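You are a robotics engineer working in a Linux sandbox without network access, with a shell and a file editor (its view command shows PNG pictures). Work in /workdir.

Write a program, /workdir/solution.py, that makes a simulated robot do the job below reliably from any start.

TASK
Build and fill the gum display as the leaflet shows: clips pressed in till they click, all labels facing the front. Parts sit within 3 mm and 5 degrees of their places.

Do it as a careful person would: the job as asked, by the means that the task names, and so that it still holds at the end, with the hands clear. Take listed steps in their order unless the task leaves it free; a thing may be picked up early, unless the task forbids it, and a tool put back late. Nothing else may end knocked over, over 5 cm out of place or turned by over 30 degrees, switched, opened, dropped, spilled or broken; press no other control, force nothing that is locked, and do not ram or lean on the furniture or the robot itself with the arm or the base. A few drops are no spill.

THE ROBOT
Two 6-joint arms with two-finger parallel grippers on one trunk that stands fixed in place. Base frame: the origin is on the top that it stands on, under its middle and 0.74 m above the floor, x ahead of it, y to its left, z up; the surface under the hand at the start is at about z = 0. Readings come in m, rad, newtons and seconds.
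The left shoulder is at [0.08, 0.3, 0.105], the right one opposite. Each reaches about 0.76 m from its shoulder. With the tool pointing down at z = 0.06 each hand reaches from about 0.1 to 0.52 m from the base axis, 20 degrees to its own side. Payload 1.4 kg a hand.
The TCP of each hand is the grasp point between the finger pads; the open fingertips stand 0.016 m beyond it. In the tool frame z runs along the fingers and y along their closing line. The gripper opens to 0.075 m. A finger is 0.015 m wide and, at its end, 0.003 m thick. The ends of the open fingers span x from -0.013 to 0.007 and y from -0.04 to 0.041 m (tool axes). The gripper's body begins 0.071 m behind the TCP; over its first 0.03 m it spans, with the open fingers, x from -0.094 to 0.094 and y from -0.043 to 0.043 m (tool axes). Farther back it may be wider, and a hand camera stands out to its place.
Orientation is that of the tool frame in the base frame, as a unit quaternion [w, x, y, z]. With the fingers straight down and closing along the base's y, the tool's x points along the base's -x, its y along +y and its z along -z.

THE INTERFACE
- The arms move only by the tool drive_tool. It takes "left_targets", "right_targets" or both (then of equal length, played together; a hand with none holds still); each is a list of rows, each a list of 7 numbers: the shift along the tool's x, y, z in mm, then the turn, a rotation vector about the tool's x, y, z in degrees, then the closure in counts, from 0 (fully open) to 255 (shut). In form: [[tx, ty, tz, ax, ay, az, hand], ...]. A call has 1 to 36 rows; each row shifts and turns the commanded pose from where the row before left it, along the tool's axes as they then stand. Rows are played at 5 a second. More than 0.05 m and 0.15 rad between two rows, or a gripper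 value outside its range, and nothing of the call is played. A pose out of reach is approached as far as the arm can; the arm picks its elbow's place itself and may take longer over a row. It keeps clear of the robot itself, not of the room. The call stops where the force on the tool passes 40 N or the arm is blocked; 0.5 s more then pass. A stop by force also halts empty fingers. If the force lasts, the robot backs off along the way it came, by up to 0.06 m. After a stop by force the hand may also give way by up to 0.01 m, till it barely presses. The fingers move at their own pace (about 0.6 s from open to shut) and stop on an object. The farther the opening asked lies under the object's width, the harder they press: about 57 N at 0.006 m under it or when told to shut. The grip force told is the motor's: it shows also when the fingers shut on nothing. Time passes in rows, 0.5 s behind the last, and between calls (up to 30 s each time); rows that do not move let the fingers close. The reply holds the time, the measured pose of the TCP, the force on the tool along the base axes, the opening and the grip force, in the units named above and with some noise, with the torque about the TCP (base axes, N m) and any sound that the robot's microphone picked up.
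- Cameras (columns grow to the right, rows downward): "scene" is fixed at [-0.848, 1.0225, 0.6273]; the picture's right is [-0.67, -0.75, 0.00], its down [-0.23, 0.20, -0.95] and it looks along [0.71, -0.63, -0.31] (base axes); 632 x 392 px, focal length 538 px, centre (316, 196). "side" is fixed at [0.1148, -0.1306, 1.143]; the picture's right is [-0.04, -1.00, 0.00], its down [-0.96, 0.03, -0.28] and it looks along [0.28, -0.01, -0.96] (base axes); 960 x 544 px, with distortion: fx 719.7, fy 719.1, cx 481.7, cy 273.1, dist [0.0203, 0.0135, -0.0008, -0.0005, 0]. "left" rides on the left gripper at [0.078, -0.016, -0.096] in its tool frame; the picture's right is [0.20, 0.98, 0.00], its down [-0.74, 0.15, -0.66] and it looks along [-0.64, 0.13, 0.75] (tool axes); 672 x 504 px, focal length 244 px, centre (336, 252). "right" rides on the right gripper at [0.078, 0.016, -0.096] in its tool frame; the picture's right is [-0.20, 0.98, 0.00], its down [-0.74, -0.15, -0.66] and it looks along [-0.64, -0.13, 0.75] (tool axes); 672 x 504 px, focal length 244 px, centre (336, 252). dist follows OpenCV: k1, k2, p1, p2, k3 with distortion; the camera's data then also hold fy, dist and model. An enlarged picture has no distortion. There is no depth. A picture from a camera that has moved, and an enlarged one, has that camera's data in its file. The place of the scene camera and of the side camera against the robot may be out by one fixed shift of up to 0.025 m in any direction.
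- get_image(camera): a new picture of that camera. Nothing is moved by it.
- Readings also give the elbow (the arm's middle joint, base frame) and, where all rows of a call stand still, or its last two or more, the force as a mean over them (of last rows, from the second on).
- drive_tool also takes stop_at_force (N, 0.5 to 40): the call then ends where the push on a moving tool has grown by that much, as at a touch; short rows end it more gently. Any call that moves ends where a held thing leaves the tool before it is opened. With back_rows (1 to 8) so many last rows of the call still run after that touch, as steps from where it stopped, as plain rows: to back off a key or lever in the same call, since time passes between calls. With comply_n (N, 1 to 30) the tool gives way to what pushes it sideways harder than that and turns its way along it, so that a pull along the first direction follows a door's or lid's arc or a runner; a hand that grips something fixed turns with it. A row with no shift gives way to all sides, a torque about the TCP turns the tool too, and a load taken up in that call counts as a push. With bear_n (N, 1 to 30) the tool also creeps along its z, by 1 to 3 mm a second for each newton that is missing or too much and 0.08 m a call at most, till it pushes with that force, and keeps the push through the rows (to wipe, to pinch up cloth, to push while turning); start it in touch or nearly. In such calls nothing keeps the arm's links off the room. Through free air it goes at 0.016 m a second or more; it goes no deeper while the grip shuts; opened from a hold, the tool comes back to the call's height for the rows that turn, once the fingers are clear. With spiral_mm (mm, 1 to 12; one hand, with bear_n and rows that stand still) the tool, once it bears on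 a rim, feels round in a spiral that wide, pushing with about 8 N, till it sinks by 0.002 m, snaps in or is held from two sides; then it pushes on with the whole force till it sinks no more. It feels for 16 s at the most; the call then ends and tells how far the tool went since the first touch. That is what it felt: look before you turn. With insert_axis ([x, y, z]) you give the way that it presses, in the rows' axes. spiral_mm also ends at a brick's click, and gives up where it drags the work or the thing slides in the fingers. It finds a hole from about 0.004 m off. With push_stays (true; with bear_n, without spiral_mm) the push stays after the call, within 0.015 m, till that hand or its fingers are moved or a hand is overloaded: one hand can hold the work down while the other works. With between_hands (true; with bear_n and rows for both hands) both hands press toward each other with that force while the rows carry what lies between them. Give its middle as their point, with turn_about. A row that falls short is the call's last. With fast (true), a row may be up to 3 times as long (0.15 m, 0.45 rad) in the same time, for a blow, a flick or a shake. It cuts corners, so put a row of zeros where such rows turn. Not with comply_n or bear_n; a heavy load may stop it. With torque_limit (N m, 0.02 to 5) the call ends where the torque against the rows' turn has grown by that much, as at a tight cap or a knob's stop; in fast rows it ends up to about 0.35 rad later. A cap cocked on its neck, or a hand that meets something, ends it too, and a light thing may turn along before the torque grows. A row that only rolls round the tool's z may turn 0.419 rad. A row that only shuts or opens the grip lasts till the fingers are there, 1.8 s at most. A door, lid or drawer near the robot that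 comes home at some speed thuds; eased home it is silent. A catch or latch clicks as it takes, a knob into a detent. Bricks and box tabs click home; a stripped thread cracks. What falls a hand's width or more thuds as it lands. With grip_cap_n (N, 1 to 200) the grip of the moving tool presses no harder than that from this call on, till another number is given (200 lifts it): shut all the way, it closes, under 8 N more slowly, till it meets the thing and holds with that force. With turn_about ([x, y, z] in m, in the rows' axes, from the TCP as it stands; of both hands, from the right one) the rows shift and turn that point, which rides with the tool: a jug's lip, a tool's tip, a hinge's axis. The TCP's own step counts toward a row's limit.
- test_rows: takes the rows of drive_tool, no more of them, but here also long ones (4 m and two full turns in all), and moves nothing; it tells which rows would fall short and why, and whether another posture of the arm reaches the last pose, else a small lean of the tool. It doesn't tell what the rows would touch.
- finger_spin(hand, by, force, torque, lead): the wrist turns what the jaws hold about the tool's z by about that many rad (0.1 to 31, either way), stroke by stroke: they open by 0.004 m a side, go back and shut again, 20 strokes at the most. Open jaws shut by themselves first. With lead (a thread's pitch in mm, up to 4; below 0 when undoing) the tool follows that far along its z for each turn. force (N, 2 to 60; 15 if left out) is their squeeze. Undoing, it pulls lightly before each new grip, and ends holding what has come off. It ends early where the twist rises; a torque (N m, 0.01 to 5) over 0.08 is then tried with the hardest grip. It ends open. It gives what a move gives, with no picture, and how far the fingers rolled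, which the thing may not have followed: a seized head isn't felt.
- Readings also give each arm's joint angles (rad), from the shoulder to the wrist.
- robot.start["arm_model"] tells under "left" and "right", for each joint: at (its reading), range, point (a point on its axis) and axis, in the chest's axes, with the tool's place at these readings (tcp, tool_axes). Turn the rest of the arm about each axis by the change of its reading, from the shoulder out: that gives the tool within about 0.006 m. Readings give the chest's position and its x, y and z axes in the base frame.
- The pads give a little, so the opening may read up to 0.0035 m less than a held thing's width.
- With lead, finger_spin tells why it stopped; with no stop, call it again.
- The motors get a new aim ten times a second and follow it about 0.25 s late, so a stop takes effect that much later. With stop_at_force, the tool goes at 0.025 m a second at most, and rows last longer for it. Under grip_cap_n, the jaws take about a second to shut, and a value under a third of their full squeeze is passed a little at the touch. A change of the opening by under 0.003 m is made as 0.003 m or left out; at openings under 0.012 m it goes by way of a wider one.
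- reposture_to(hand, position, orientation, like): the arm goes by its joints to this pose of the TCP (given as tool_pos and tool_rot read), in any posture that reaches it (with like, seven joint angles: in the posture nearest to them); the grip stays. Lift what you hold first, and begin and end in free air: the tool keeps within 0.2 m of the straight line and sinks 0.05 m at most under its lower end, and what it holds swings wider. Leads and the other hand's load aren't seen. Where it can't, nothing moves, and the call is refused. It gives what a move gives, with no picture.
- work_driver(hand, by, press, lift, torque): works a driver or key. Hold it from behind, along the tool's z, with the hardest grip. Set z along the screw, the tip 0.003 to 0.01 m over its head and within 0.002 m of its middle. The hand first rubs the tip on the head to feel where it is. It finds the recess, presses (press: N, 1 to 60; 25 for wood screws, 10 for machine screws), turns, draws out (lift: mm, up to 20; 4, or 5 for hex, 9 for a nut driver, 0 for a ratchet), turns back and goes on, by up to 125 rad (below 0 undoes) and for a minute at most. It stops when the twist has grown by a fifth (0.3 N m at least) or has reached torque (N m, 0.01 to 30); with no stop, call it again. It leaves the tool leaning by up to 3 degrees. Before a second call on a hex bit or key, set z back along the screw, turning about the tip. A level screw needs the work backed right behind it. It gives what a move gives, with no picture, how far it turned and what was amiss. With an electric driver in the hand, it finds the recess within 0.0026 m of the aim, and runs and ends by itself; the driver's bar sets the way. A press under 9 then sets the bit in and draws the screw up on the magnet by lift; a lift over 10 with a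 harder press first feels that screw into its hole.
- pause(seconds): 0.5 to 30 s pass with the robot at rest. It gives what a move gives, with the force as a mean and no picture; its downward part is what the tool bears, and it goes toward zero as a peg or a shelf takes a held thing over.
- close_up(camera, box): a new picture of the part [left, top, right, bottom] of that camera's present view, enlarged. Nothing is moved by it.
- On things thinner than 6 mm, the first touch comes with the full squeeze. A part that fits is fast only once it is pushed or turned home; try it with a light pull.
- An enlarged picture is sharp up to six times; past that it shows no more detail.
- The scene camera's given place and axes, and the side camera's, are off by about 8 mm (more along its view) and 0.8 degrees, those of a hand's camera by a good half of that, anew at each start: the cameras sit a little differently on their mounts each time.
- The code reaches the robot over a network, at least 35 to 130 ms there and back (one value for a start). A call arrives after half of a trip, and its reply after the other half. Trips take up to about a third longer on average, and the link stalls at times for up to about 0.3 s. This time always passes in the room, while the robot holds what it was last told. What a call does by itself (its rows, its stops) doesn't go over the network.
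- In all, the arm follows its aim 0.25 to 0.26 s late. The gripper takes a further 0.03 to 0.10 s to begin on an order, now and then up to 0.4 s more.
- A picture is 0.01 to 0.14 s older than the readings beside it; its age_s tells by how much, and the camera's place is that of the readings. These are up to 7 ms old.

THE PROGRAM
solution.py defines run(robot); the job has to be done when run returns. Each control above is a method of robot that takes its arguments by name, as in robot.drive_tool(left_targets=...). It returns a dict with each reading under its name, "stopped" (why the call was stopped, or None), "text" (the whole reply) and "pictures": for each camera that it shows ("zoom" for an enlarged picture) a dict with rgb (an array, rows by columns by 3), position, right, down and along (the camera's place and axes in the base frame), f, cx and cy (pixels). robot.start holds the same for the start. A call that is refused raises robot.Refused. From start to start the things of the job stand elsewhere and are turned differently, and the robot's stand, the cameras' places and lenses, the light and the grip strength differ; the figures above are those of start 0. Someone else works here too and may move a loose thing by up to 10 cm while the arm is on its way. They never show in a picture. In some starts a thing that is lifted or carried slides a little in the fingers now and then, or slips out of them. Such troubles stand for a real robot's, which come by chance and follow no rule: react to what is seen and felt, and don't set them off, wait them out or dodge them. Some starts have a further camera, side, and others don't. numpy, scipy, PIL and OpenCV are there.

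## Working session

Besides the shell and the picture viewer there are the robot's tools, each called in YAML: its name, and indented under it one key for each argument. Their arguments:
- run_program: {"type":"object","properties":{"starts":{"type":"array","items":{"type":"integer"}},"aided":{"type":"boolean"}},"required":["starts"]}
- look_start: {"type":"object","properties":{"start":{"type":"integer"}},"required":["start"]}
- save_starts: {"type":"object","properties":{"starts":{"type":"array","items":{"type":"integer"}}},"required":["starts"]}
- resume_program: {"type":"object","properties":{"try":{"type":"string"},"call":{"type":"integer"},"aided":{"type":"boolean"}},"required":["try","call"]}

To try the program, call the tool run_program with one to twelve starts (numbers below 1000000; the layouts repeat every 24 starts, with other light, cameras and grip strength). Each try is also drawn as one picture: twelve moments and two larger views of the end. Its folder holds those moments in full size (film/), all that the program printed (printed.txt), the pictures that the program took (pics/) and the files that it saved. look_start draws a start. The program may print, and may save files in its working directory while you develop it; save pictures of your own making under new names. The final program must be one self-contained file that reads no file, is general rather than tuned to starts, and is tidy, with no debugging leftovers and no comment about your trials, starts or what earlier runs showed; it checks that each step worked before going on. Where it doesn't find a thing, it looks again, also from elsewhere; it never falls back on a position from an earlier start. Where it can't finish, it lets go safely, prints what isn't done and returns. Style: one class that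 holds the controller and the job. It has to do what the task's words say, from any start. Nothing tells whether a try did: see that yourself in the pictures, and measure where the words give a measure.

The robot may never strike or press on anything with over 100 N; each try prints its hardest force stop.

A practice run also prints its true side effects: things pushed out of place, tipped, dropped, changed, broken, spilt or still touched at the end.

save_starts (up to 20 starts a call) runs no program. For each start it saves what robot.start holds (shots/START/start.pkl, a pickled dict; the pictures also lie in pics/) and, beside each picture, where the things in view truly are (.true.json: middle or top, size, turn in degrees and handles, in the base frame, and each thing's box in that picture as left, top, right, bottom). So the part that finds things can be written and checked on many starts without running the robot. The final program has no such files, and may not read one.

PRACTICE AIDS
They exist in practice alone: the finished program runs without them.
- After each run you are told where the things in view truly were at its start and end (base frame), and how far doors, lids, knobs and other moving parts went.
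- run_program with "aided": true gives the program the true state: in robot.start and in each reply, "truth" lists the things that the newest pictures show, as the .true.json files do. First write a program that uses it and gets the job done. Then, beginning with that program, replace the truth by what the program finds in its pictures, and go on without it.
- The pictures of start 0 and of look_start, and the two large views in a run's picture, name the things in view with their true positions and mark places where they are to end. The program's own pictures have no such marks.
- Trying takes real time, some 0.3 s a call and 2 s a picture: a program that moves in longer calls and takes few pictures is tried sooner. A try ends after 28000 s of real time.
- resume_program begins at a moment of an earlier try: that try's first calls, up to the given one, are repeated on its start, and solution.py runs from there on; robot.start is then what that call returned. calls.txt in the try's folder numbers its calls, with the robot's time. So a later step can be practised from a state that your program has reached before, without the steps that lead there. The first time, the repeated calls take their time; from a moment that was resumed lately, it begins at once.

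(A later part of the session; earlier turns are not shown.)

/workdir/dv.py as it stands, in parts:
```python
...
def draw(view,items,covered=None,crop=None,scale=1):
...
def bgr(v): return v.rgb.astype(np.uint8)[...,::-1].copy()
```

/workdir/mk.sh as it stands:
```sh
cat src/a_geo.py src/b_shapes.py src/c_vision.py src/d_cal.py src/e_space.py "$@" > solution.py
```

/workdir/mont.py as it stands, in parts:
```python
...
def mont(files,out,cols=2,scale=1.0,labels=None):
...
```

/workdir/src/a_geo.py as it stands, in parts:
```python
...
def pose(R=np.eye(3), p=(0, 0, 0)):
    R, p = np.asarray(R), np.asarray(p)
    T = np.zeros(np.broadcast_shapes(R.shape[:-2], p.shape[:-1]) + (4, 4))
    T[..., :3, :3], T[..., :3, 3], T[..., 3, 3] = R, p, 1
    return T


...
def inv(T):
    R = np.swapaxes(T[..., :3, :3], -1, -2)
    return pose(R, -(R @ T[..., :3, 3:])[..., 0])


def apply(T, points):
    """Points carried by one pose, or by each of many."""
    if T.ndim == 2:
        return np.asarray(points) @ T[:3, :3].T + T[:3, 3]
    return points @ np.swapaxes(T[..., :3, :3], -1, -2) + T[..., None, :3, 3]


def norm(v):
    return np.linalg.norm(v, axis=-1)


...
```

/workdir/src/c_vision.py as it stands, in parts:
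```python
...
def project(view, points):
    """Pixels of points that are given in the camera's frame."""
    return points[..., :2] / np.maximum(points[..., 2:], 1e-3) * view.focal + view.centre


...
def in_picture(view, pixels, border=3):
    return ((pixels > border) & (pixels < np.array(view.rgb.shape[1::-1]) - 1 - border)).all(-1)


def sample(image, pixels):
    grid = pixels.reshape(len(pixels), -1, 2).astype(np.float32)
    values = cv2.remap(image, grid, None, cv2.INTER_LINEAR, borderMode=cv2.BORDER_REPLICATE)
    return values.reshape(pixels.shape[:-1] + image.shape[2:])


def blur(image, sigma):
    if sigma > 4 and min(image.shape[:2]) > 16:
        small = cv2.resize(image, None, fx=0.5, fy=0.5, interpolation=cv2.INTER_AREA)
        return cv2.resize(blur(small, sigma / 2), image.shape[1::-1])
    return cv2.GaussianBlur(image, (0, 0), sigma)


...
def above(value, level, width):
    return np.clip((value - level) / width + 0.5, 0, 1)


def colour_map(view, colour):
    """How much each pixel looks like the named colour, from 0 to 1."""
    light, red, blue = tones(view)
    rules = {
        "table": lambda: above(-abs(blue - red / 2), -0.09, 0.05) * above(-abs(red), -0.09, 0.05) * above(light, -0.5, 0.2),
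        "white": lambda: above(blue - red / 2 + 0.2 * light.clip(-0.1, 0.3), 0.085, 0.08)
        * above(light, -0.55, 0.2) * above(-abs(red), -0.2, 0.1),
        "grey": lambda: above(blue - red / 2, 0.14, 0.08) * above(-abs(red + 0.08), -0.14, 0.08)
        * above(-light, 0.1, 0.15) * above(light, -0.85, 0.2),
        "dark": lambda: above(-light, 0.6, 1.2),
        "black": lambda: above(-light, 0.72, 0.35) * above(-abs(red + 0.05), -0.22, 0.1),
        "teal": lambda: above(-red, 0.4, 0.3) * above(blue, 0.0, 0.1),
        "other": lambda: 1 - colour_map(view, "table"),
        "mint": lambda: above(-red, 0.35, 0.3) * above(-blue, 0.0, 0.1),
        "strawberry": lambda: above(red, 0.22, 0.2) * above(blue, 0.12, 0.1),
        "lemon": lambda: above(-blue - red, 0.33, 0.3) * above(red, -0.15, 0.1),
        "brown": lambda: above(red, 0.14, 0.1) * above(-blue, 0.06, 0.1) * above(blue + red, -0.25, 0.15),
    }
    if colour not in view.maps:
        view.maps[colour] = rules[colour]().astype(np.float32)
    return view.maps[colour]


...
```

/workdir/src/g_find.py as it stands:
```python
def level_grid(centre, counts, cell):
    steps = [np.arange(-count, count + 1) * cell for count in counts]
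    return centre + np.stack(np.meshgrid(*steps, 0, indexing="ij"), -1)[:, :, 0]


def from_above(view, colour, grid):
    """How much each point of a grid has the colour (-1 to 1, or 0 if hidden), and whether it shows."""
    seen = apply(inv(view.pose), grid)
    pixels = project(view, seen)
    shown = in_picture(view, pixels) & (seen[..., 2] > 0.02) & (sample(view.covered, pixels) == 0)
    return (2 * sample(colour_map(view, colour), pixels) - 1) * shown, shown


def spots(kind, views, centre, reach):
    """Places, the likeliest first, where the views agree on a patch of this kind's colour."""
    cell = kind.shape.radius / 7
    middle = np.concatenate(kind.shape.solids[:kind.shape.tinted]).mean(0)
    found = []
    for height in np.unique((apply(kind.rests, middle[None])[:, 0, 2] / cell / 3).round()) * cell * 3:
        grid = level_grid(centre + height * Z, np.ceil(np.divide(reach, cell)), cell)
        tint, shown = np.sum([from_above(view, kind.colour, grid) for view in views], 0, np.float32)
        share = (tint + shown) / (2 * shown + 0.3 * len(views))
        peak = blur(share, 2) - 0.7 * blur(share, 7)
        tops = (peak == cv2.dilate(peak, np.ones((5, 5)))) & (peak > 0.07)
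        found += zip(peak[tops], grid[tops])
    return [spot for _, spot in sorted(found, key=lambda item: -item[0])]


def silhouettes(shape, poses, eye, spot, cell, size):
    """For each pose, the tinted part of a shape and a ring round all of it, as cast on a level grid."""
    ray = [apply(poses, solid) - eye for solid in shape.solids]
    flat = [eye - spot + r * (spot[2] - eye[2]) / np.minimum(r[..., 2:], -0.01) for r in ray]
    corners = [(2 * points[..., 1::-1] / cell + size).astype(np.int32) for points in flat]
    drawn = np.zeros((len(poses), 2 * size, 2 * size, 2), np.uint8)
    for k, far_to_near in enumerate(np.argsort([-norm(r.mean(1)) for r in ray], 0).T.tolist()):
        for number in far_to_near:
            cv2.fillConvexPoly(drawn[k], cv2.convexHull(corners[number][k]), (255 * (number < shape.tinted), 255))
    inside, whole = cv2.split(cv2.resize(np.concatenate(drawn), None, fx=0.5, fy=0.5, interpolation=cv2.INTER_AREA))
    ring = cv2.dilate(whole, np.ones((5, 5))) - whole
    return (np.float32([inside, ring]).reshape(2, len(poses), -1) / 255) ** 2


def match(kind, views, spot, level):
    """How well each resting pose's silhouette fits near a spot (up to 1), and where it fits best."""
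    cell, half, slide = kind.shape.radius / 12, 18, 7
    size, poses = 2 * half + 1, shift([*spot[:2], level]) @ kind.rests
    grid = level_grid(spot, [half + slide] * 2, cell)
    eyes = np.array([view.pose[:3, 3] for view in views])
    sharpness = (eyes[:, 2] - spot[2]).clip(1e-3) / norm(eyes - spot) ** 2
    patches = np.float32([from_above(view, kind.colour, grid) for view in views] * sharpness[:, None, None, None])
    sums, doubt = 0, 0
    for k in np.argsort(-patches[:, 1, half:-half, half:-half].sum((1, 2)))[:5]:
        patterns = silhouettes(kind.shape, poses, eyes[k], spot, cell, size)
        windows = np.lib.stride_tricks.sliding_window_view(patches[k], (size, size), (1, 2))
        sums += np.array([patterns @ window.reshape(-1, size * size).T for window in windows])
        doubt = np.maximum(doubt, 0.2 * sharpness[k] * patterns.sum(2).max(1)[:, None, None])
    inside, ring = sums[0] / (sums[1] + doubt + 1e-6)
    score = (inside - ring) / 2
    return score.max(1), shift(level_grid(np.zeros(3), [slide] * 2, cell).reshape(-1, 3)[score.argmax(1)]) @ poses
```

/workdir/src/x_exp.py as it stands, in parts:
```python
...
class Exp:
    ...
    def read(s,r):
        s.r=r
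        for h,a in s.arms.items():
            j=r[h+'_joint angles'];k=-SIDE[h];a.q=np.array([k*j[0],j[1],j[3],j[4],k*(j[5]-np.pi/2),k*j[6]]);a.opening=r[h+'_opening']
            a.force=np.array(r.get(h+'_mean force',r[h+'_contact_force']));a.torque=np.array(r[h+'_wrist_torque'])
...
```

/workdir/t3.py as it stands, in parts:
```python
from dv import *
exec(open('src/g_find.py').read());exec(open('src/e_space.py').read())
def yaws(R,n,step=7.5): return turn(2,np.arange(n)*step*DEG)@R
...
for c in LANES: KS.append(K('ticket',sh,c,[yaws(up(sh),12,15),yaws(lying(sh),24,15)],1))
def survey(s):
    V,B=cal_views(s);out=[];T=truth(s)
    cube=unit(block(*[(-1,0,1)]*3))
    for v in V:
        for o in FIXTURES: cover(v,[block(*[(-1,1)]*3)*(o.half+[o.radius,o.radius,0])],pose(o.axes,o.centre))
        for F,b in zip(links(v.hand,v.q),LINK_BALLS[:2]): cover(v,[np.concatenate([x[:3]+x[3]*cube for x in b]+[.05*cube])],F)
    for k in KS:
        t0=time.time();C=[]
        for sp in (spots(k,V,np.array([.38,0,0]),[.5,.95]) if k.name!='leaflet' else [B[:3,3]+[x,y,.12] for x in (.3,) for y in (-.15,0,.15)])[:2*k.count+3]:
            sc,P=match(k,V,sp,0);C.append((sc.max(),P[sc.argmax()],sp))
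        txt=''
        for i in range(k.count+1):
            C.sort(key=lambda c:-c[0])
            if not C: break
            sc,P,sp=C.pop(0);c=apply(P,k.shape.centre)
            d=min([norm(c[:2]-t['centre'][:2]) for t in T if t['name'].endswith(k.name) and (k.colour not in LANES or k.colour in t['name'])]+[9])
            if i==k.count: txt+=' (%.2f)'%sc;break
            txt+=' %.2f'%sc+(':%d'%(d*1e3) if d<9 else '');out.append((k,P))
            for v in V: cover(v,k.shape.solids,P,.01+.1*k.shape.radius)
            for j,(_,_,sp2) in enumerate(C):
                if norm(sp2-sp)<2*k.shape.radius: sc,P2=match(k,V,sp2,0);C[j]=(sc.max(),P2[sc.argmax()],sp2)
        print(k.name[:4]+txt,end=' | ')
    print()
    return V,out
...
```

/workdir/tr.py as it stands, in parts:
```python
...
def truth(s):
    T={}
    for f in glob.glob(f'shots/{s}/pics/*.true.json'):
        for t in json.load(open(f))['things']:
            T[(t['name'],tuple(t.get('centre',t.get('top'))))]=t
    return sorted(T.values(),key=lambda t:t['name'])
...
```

View /workdir/v/a.png

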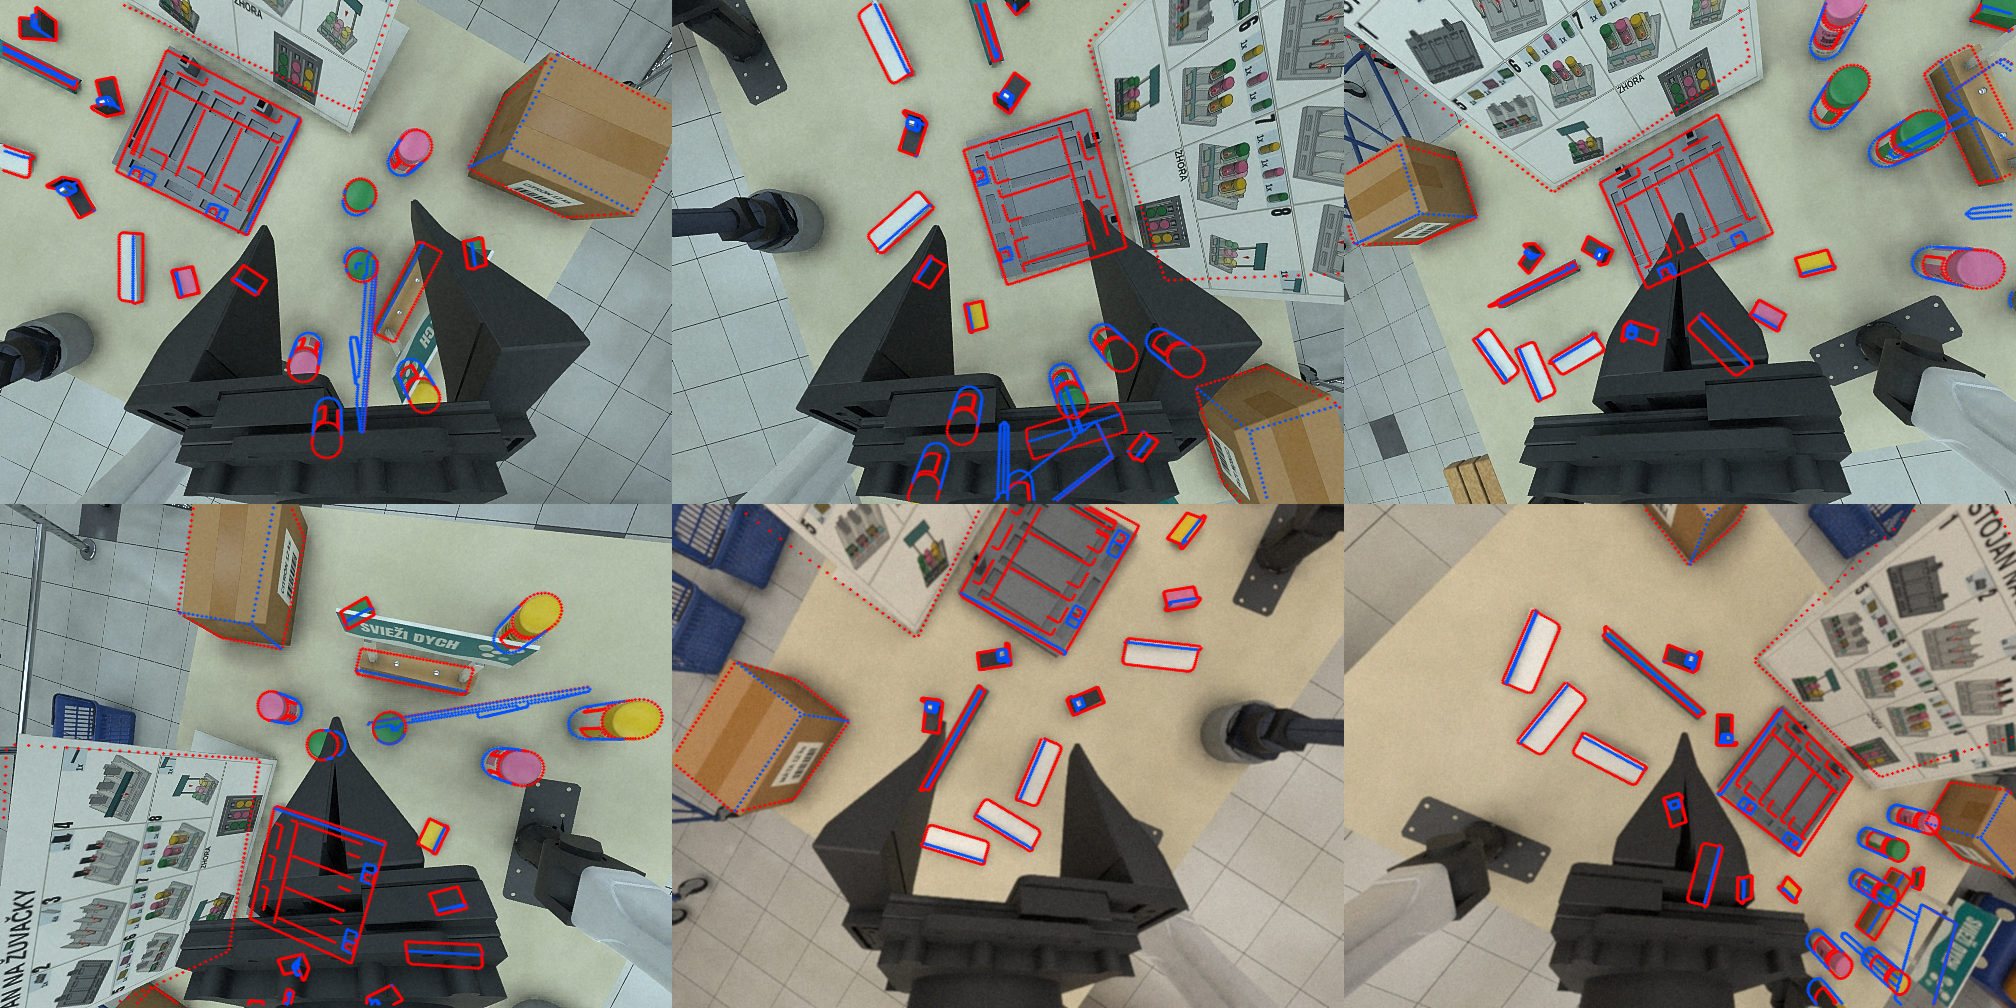

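```bash
cd /workdir && python - <<'E'
s=open('src/g_find.py').read()
s=s.replace('''has the colour (-1 to 1, or 0 if hidden), and whether it shows."""''','''is seen to have the colour, and whether it shows at all."""''')
s=s.replace("(2 * sample(colour_map(view, colour), pixels) - 1) * shown","sample(colour_map(view, colour), pixels) * shown")
s=s.replace("share = (tint + shown) / (2 * shown + 0.3 * len(views))","share = tint / (shown + 0.15 * len(views))")
s=s.replace("    score = (inside - ring) / 2\n","    score = inside - ring\n")
open('src/g_find.py','w').write(s)
E
python t3.py 0 1 2 3 4 5 6 7 9 10 11 8
```

```text
0 leaf 0.50 (0.28) | cart 0.71 0.64 (0.44) | hold 0.45 (0.34) | base 0.85:9 (0.22) | sign 0.27:14 | pot 0.80:10 0.80:13 (0.33) | pot 0.86:10 0.80:18 (0.23) | pot 0.80:21 0.78:16 (0.34) | rail 0.49:6 (0.00) | divi 0.79:5 0.54:6 0.37:799 0.34:17 (0.34) | push 0.70:5 0.62:4 0.52:120 (0.48) | tick 0.76:15 | tick 0.81 | tick 0.82 | 
1 leaf 0.48 (0.39) | cart 0.75 0.66 (0.08) | hold 0.45 | base 0.85:5 (0.22) | sign 0.29:12 (0.00) | pot 0.76:1 0.75:1 (0.32) | pot 0.83:2 0.79:1 (0.26) | pot 0.82:5 0.78:3 (0.26) | rail 0.76:2 (0.13) | divi 0.86:3 0.83:3 0.81:5 0.79:1 (0.35) | push 0.68:78 0.66:4 0.63:1 (0.42) | tick 0.77:2 | tick 0.80 | tick 0.76 | 
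2 leaf 0.52 (0.45) | cart 0.73 0.66 (0.23) | hold 0.38 (0.12) | base 0.84:1 (0.29) | sign 0.38:5 | pot 0.79:3 0.78:4 (0.30) | pot 0.85:3 0.83:4 (0.32) | pot 0.80:0 0.73:4 (0.35) | rail 0.81:6 | divi 0.83:6 0.83:5 0.80:4 0.70:3 (0.40) | push 0.70:136 0.69:6 0.69:6 (0.32) | tick 0.77:4 | tick 0.70 | tick 0.58 | 
3 leaf 0.45 (0.36) | cart 0.76 0.71 (0.50) | hold 0.41 (0.24) | base 0.83:14 (0.21) | sign 0.36:16 | pot 0.83:11 0.80:9 (0.32) | pot 0.85:15 0.82:11 (0.16) | pot 0.79:13 0.78:13 (0.27) | rail 0.73:2 (0.00) | divi 0.85:4 0.85:3 0.82:4 0.82:2 (0.39) | push 0.70:148 0.69:6 0.66:5 (0.42) | tick 0.75:14 (0.16) | tick 0.81 | tick 0.83 | 
4 leaf 0.43 (0.52) | cart 0.75 0.72 (0.34) | hold 0.37 (0.29) | base 0.84:6 (0.23) | sign 0.41:15 | pot 0.79:7 0.78:3 (0.24) | pot 0.86:6 0.83:5 (0.24) | pot 0.81:4 0.80:8 (0.28) | rail 0.72:16 | divi 0.85:8 0.85:10 0.84:10 0.83:9 (0.36) | push 0.72:258 0.66:13 0.66:10 (0.46) | tick 0.76:5 | tick 0.80 | tick 0.78 | 
5 leaf 0.46 (0.39) | cart 0.75 0.73 (0.32) | hold 0.48 (0.43) | base 0.84:17 (0.15) | sign 0.33:24 (0.01) | pot 0.79:17 0.78:12 (0.31) | pot 0.84:14 0.81:17 (0.37) | pot 0.81:16 0.78:15 (0.23) | rail 0.62:4 (0.00) | divi 0.83:11 0.83:7 0.81:7 0.78:11 (0.40) | push 0.72:9 0.69:10 0.68:88 (0.45) | tick 0.77:13 | tick 0.78 | tick 0.73 | 
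6 leaf 0.43 (0.34) | cart 0.76 0.74 (0.52) | hold 0.48 (0.35) | base 0.86:12 (0.20) | sign 0.33:7 | pot 0.74:7 0.74:10 (0.33) | pot 0.79:5 0.73:8 (0.15) | pot 0.76:8 0.59:8 (0.34) | rail 0.76:10 | divi 0.84:10 0.84:4 0.81:13 0.76:8 (0.37) | push 0.62:8 0.61:796 0.60:151 (0.55) | tick 0.77:7 | tick 0.72 | tick 0.65 | 
7 leaf 0.53 (0.55) | cart 0.76 0.74 (0.41) | hold 0.52 (0.49) | base 0.86:3 (0.18) | sign 0.41:7 | pot 0.80:3 0.76:3 (0.31) | pot 0.83:2 0.75:2 (0.33) | pot 0.83:3 0.79:6 (0.32) | rail 0.65:3 | divi 0.86:5 0.82:4 0.81:8 0.36:265 (0.31) | push 0.65:5 0.62:3 0.57:234 (0.48) | tick 0.79:2 | tick 0.75 | tick 0.80 | 
9 leaf 0.39 (0.34) | cart 0.76 0.75 (0.28) | hold 0.53 (0.47) | base 0.83:8 (0.15) | sign 0.39:9 | pot 0.77:6 0.71:11 (0.27) | pot 0.85:3 0.84:1 (0.28) | pot 0.82:7 0.75:6 (0.43) | rail 0.75:6 (0.00) | divi 0.83:1 0.82:2 0.81:2 0.81:3 (0.35) | push 0.74:2 0.70:3 0.70:196 (0.45) | tick 0.76:4 | tick 0.77 | tick 0.81 | 
10 leaf 0.51 (0.28) | cart 0.78 0.76 (0.40) | hold 0.49 (0.28) | base 0.84:7 (0.19) | sign 0.34:0 (0.00) | pot 0.80:1 0.79:4 (0.27) | pot 0.86:3 0.84:4 (0.32) | pot 0.81:5 0.75:3 (0.35) | rail 0.77:3 (0.01) | divi 0.82:1 0.80:2 0.74:0 0.36:327 (0.35) | push 0.79:3 0.75:176 0.74:3 (0.49) | tick 0.75:5 | tick 0.86 | tick 0.80 | 
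11 leaf 0.48 (0.36) | cart 0.77 0.68 (0.09) | hold 0.47 | base 0.84:1 (0.17) | sign 0.33:15 | pot 0.78:5 0.72:9 (0.20) | pot 0.84:5 0.63:4 (0.32) | pot 0.80:4 0.78:7 (0.34) | rail 0.73:7 | divi 0.81:1 0.81:9 0.79:7 0.77:11 (0.29) | push 0.67:6 0.65:173 0.64:5 (0.47) | tick 0.70:9 | tick 0.73 | tick 0.75 | 
8 leaf 0.52 (0.39) | cart 0.65 0.56 (0.51) | hold 0.46 (0.36) | base 0.77:14 (0.21) | sign 0.39:5 | pot 0.78:11 0.66:9 (0.27) | pot 0.76:7 0.71:8 (0.33) | pot 0.81:5 0.80:6 (0.32) | rail 0.40:8 | divi 0.65:11 0.55:10 0.45:6 0.45:11 (0.28) | push 0.58:9 0.45:479 0.40:101 (0.33) | tick 0.70:5 (0.13) | tick 0.80 (0.13) | tick 0.75 (0.12) | 
2.576483726501465
```

View /workdir/v/a.png

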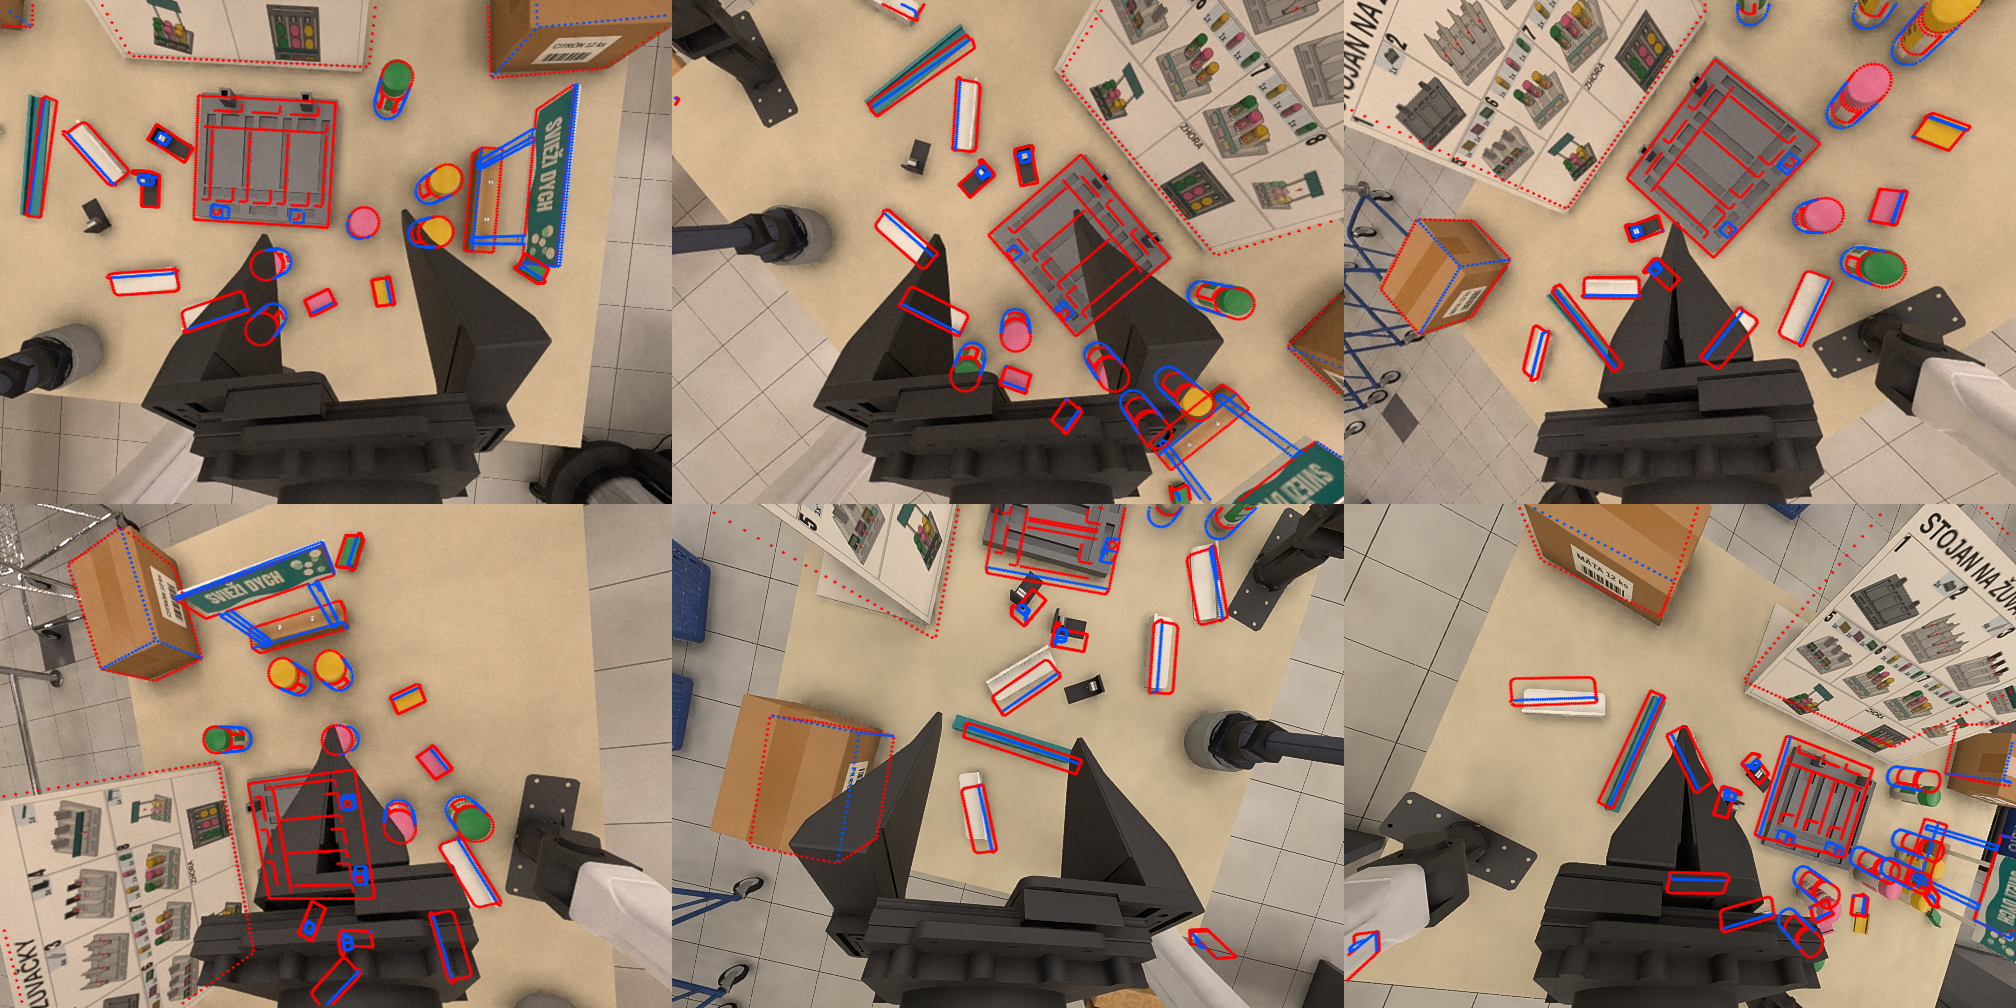

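```bash
cd /workdir && cat > /tmp/a.py <<'E'
from t3 import *
ims=[]
for s in (0,7,10):
    V,out=survey(s)
    for t in truth(s):
        if 'divider' in t['name'] and min(norm(apply(P,k.shape.centre)[:2]-t['centre'][:2]) for k,P in out if k.name=='divider')>.016:
            print(s,t)
            row=[]
            for v in V:
                u=project(v,apply(inv(v.pose),np.array(t['centre'])))
                if in_picture(v,u):
                    M=np.c_[np.eye(2)*1.5,80-u*1.5];a=cv2.warpAffine(bgr(v),M,(160,160));b=cv2.warpAffine(np.dstack([colour_map(v,'white')*255]*2+[v.covered*255]).astype(np.uint8),M,(160,160))
                    row.append(np.r_[a,b])
            ims.append(np.concatenate(row,1))
mont(ims,'v/a.png',1)
E
python /tmp/a.py | grep -v leaf
```

```text
0 {'name': 'lane divider', 'centre': [0.381, -0.003, 0.02], 'size': [0.014, 0.12, 0.04], 'yaw': -83.0, 'tilt': 0, 'foot_top_z': [0.0, 0.04]}
0 {'name': 'lane divider', 'centre': [0.293, 0.087, 0.02], 'size': [0.014, 0.12, 0.04], 'yaw': -83.0, 'tilt': 0, 'foot_top_z': [0.0, 0.04], 'box': [0, 0, 69, 18]}
7 {'name': 'lane divider', 'centre': [0.147, -0.258, 0.005], 'size': [0.014, 0.12, 0.04], 'yaw': -169.0, 'tilt': 99, 'foot_top_z': [-0.005, 0.015]}
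10 {'name': 'lane divider', 'centre': [0.284, 0.171, 0.02], 'size': [0.014, 0.12, 0.04], 'yaw': -82.0, 'tilt': 0, 'foot_top_z': [0.0, 0.04], 'box': [135, 0, 196, 46]}
```

View /workdir/v/a.png

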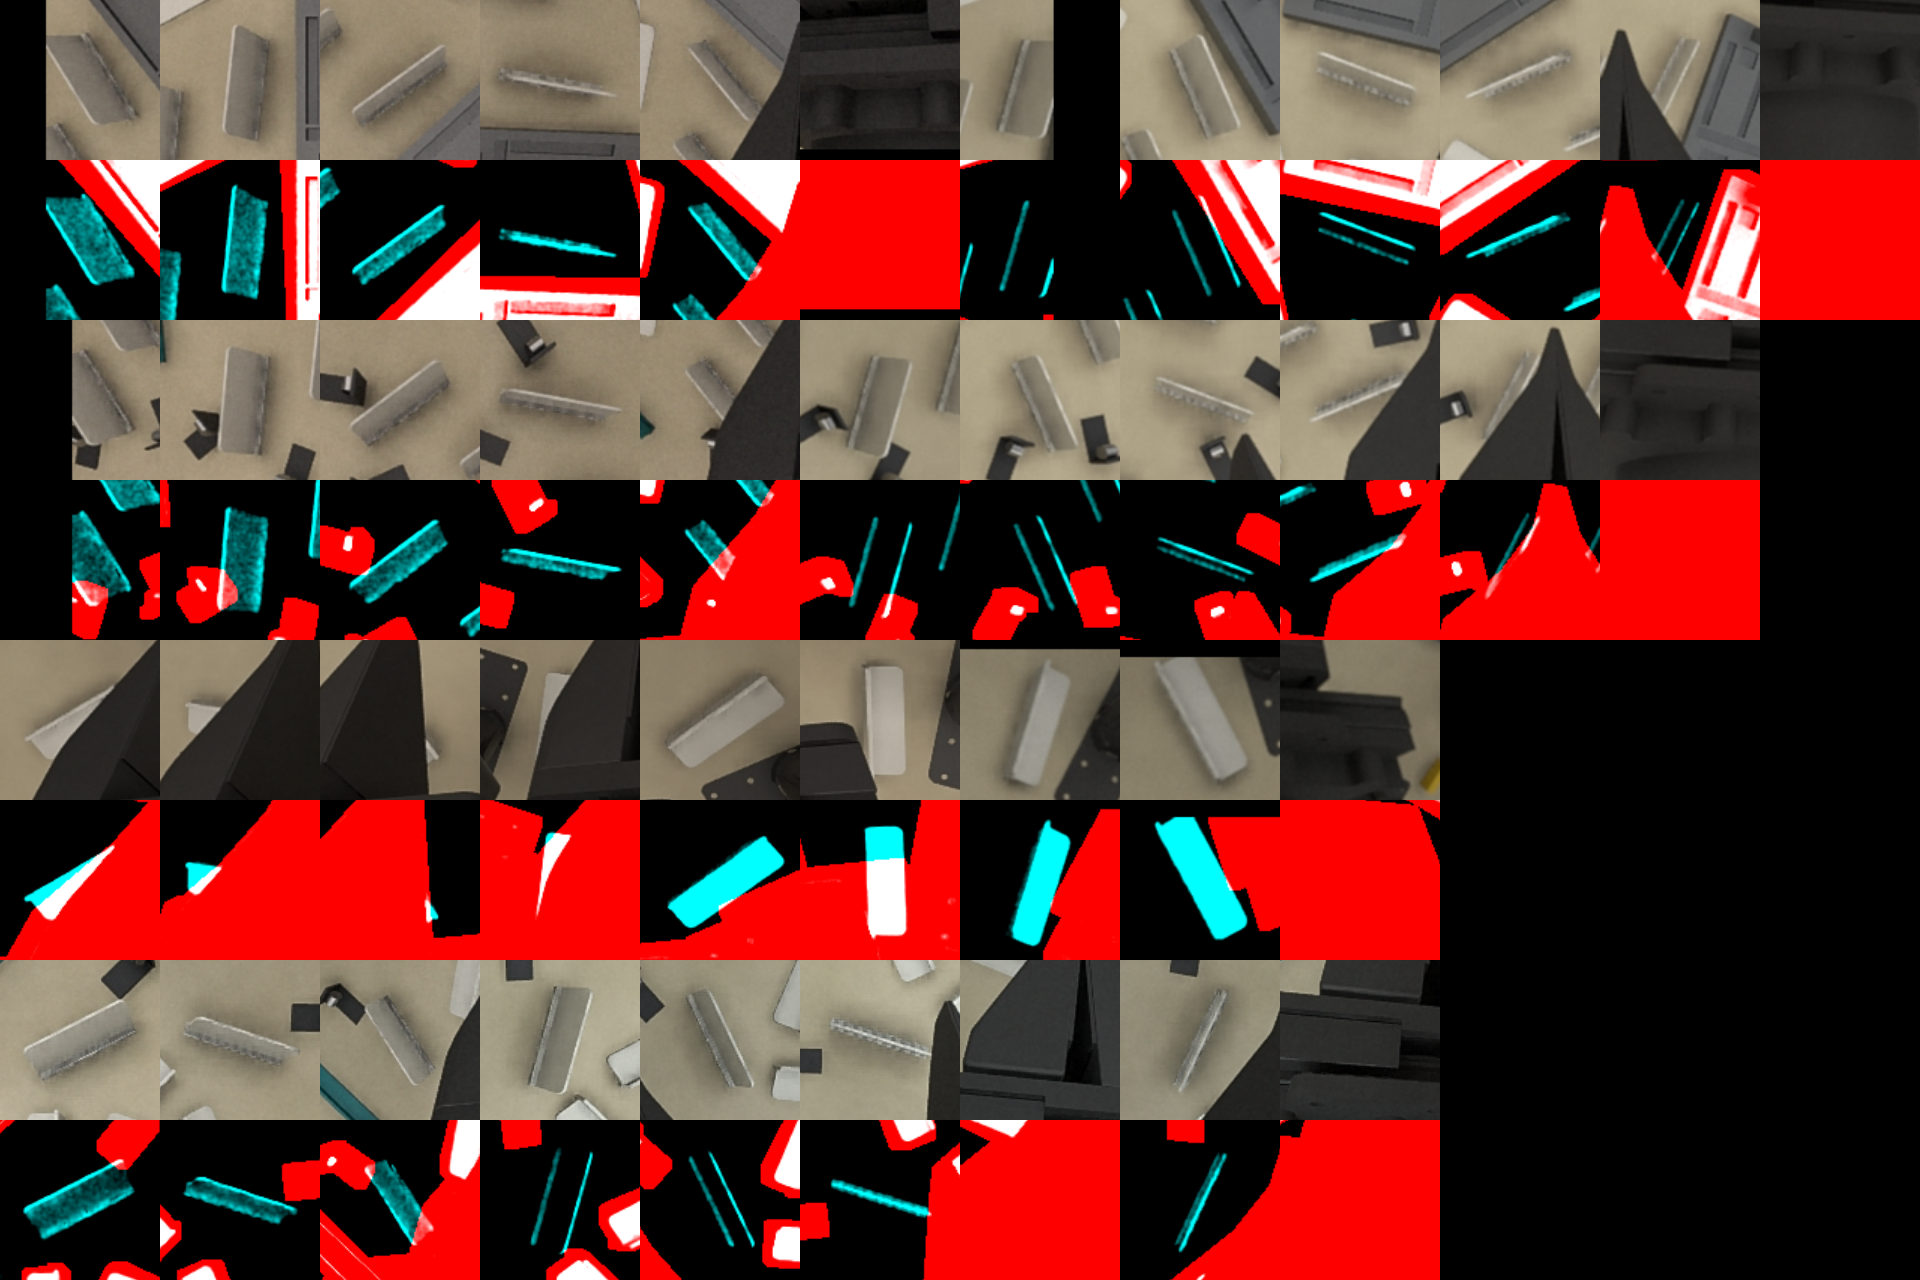

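```bash
cd /workdir && python - <<'E'
s=open('src/c_vision.py').read()
s=s.replace("above(blue - red / 2 + 0.2 * light.clip(-0.1, 0.3), 0.085, 0.08)","above(blue - red / 2 + 0.2 * light.clip(0, 0.3), 0.065, 0.07)")
open('src/c_vision.py','w').write(s)
s=open('src/g_find.py').read()
a=s.index('def spots(');b=s.index('def silhouettes')
s=s[:a]+'''def spots(kind, views, centre, reach):
    """Places on the table, the likeliest first, where the views agree on a patch of this kind's colour."""
    def totals(colour, height):
        return np.sum([from_above(view, colour, grid + height * Z) for view in views], 0, np.float32)

    cell = kind.shape.radius / 7
    grid = level_grid(centre, np.ceil(np.divide(reach, cell)), cell)
    table, shown = (blur(total, 7) for total in totals("table", 0))
    on_table = table >= 0.3 * shown - 0.05
    middle = np.concatenate(kind.shape.solids[:kind.shape.tinted]).mean(0)
    found = []
    for height in np.unique((apply(kind.rests, middle[None])[:, 0, 2] / cell / 3).round()) * cell * 3:
        tint, shown = totals(kind.colour, height)
        share = tint / (shown + 0.15 * len(views))
        peak = blur(share, 2) - 0.7 * blur(share, 7)
        tops = (peak == cv2.dilate(peak, np.ones((5, 5)))) & (peak > 0.06) & on_table
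        found += zip(peak[tops], grid[tops] + height * Z)
    distinct = []
    for _, spot in sorted(found, key=lambda item: -item[0]):
        if all(norm((spot - other)[:2]) > 2.5 * cell for other in distinct):
            distinct.append(spot)
    return distinct


'''+s[b:]
open('src/g_find.py','w').write(s)
E
sed -i 's/\[:2\*k.count+3\]/[:3*k.count+3]/' t3.py; python t3.py 0 1 2 3 4 5 6 7 8 9 10 11 | sed 's/| pot.*| rail/| rail/; s/| tick.*//'
```

```text
0 leaf 0.50 (0.28) | cart 0.71 0.64 (0.44) | hold 0.45 (0.34) | base 0.85:9 (0.22) | sign 0.27:14 | rail 0.49:6 (0.00) | divi 0.75:6 0.55:3 0.41:187 0.37:429 (0.40) | push 0.70:5 0.62:4 0.52:120 (0.48) 
1 leaf 0.48 (0.39) | cart 0.75 0.66 (0.08) | hold 0.45 | base 0.85:5 (0.22) | sign 0.29:12 (0.00) | rail 0.76:2 | divi 0.88:3 0.85:4 0.84:4 0.82:1 (0.58) | push 0.68:78 0.66:4 0.63:1 (0.25) 
2 leaf 0.52 (0.45) | cart 0.73 0.66 (0.23) | hold 0.38 (0.12) | base 0.84:1 (0.23) | sign 0.38:5 (0.23) | rail 0.81:6 | divi 0.84:5 0.83:2 0.80:4 0.78:8 (0.56) | push 0.70:136 0.69:6 0.69:6 (0.30) 
3 leaf 0.45 (0.36) | cart 0.76 0.71 (0.10) | hold 0.41 (0.08) | base 0.83:14 (0.21) | sign 0.36:16 | rail 0.73:2 (0.00) | divi 0.87:3 0.85:2 0.84:7 0.82:2 (0.43) | push 0.70:148 0.69:6 0.66:5 (0.19) 
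4 leaf 0.43 (0.52) | cart 0.75 0.72 (0.34) | hold 0.37 (0.29) | base 0.84:6 (0.24) | sign 0.41:15 | rail 0.72:16 | divi 0.87:10 0.86:11 0.86:7 0.84:10 (0.51) | push 0.72:258 0.66:13 0.66:10 (0.46) 
5 leaf 0.46 (0.39) | cart 0.75 0.73 (0.32) | hold 0.43 (0.43) | base 0.84:17 (0.16) | sign 0.33:24 (0.01) | rail 0.62:4 (0.00) | divi 0.83:14 0.82:7 0.82:13 0.80:10 (0.40) | push 0.72:9 0.69:10 0.68:88 (0.45) 
6 leaf 0.43 (0.34) | cart 0.76 0.74 (0.52) | hold 0.48 (0.35) | base 0.86:12 (0.20) | sign 0.33:7 | rail 0.76:10 | divi 0.86:4 0.86:9 0.81:13 0.78:8 (0.61) | push 0.62:8 0.61:796 0.60:151 (0.55) 
7 leaf 0.53 (0.55) | cart 0.76 0.74 (0.41) | hold 0.52 | base 0.86:3 (0.16) | sign 0.41:7 | rail 0.65:3 | divi 0.87:5 0.84:4 0.83:4 0.76:7 (0.37) | push 0.65:5 0.62:3 0.57:234 (0.22) 
8 leaf 0.52 (0.39) | cart 0.65 0.56 (0.51) | hold 0.46 (0.33) | base 0.77:14 (0.28) | sign 0.39:5 | rail 0.40:8 | divi 0.63:10 0.57:10 0.47:6 0.43:7 (0.43) | push 0.58:9 0.45:479 0.40:101 (0.28) 
9 leaf 0.39 (0.34) | cart 0.76 0.75 (0.28) | hold 0.53 (0.47) | base 0.83:8 (0.15) | sign 0.39:9 | rail 0.75:6 (0.00) | divi 0.85:1 0.84:2 0.84:1 0.82:5 (0.37) | push 0.74:2 0.70:3 0.70:196 (0.40) 
10 leaf 0.51 (0.28) | cart 0.78 0.76 (0.40) | hold 0.49 (0.28) | base 0.84:7 (0.19) | sign 0.34:0 (0.00) | rail 0.77:3 (0.01) | divi 0.84:1 0.84:2 0.81:5 0.36:305 (0.38) | push 0.79:3 0.75:176 0.74:3 (0.49) 
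11 leaf 0.48 (0.36) | cart 0.77 0.68 (0.09) | hold 0.47 | base 0.84:1 (0.17) | sign 0.33:15 | rail 0.73:7 | divi 0.83:5 0.81:9 0.81:12 0.80:7 (0.42) | push 0.67:6 0.65:173 0.64:5 (0.47) 
3.3124895095825195
```

```bash
cd /workdir && sed -i "s/if i==k.count: txt+=' (%.2f)'%sc;break/if i==k.count: txt+=' (%.2f)'%sc;EXTRA.append((k,P,sc));break/; s/^def survey/EXTRA=[]\ndef survey/" t3.py && cat > /tmp/a.py <<'E'
from t3 import *
ims=[]
def row(V,k,P):
    r=[];c=apply(P,k.shape.centre);print(s,k.name,c)
    for v in sorted(V,key=lambda v:norm(v.pose[:3,3]-c)):
        u=project(v,apply(inv(v.pose),c))
        if in_picture(v,u) and len(r)<5:
            M=np.c_[np.eye(2)*1.5,80-u*1.5];a=cv2.warpAffine(draw(v,[(k.shape,P)]),M,(160,160));b=cv2.warpAffine(np.dstack([colour_map(v,k.colour)*255,colour_map(v,'table')*255,v.covered*255]).astype(np.uint8),M,(160,160))
            r.append(np.r_[a,b])
    ims.append(np.concatenate(r,1))
for s in (0,1,6,8):
    EXTRA.clear();V,out=survey(s)
    for k,P,sc in EXTRA:
        if k.name in('divider','pusher'): row(V,k,P)
mont(ims,'v/a.png',2)
E
python /tmp/a.py | grep -v leaf
```

```text
0 divider [-0.06 -0.23  0.  ]
0 pusher [-0.12  0.46  0.  ]
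1 divider [ 0.01 -0.61  0.  ]
1 pusher [0.02 0.01 0.  ]
6 divider [ 0.56 -0.08  0.  ]
6 pusher [0.51 0.06 0.01]
8 divider [ 0.01 -0.58  0.  ]
8 pusher [0.24 0.04 0.01]
```

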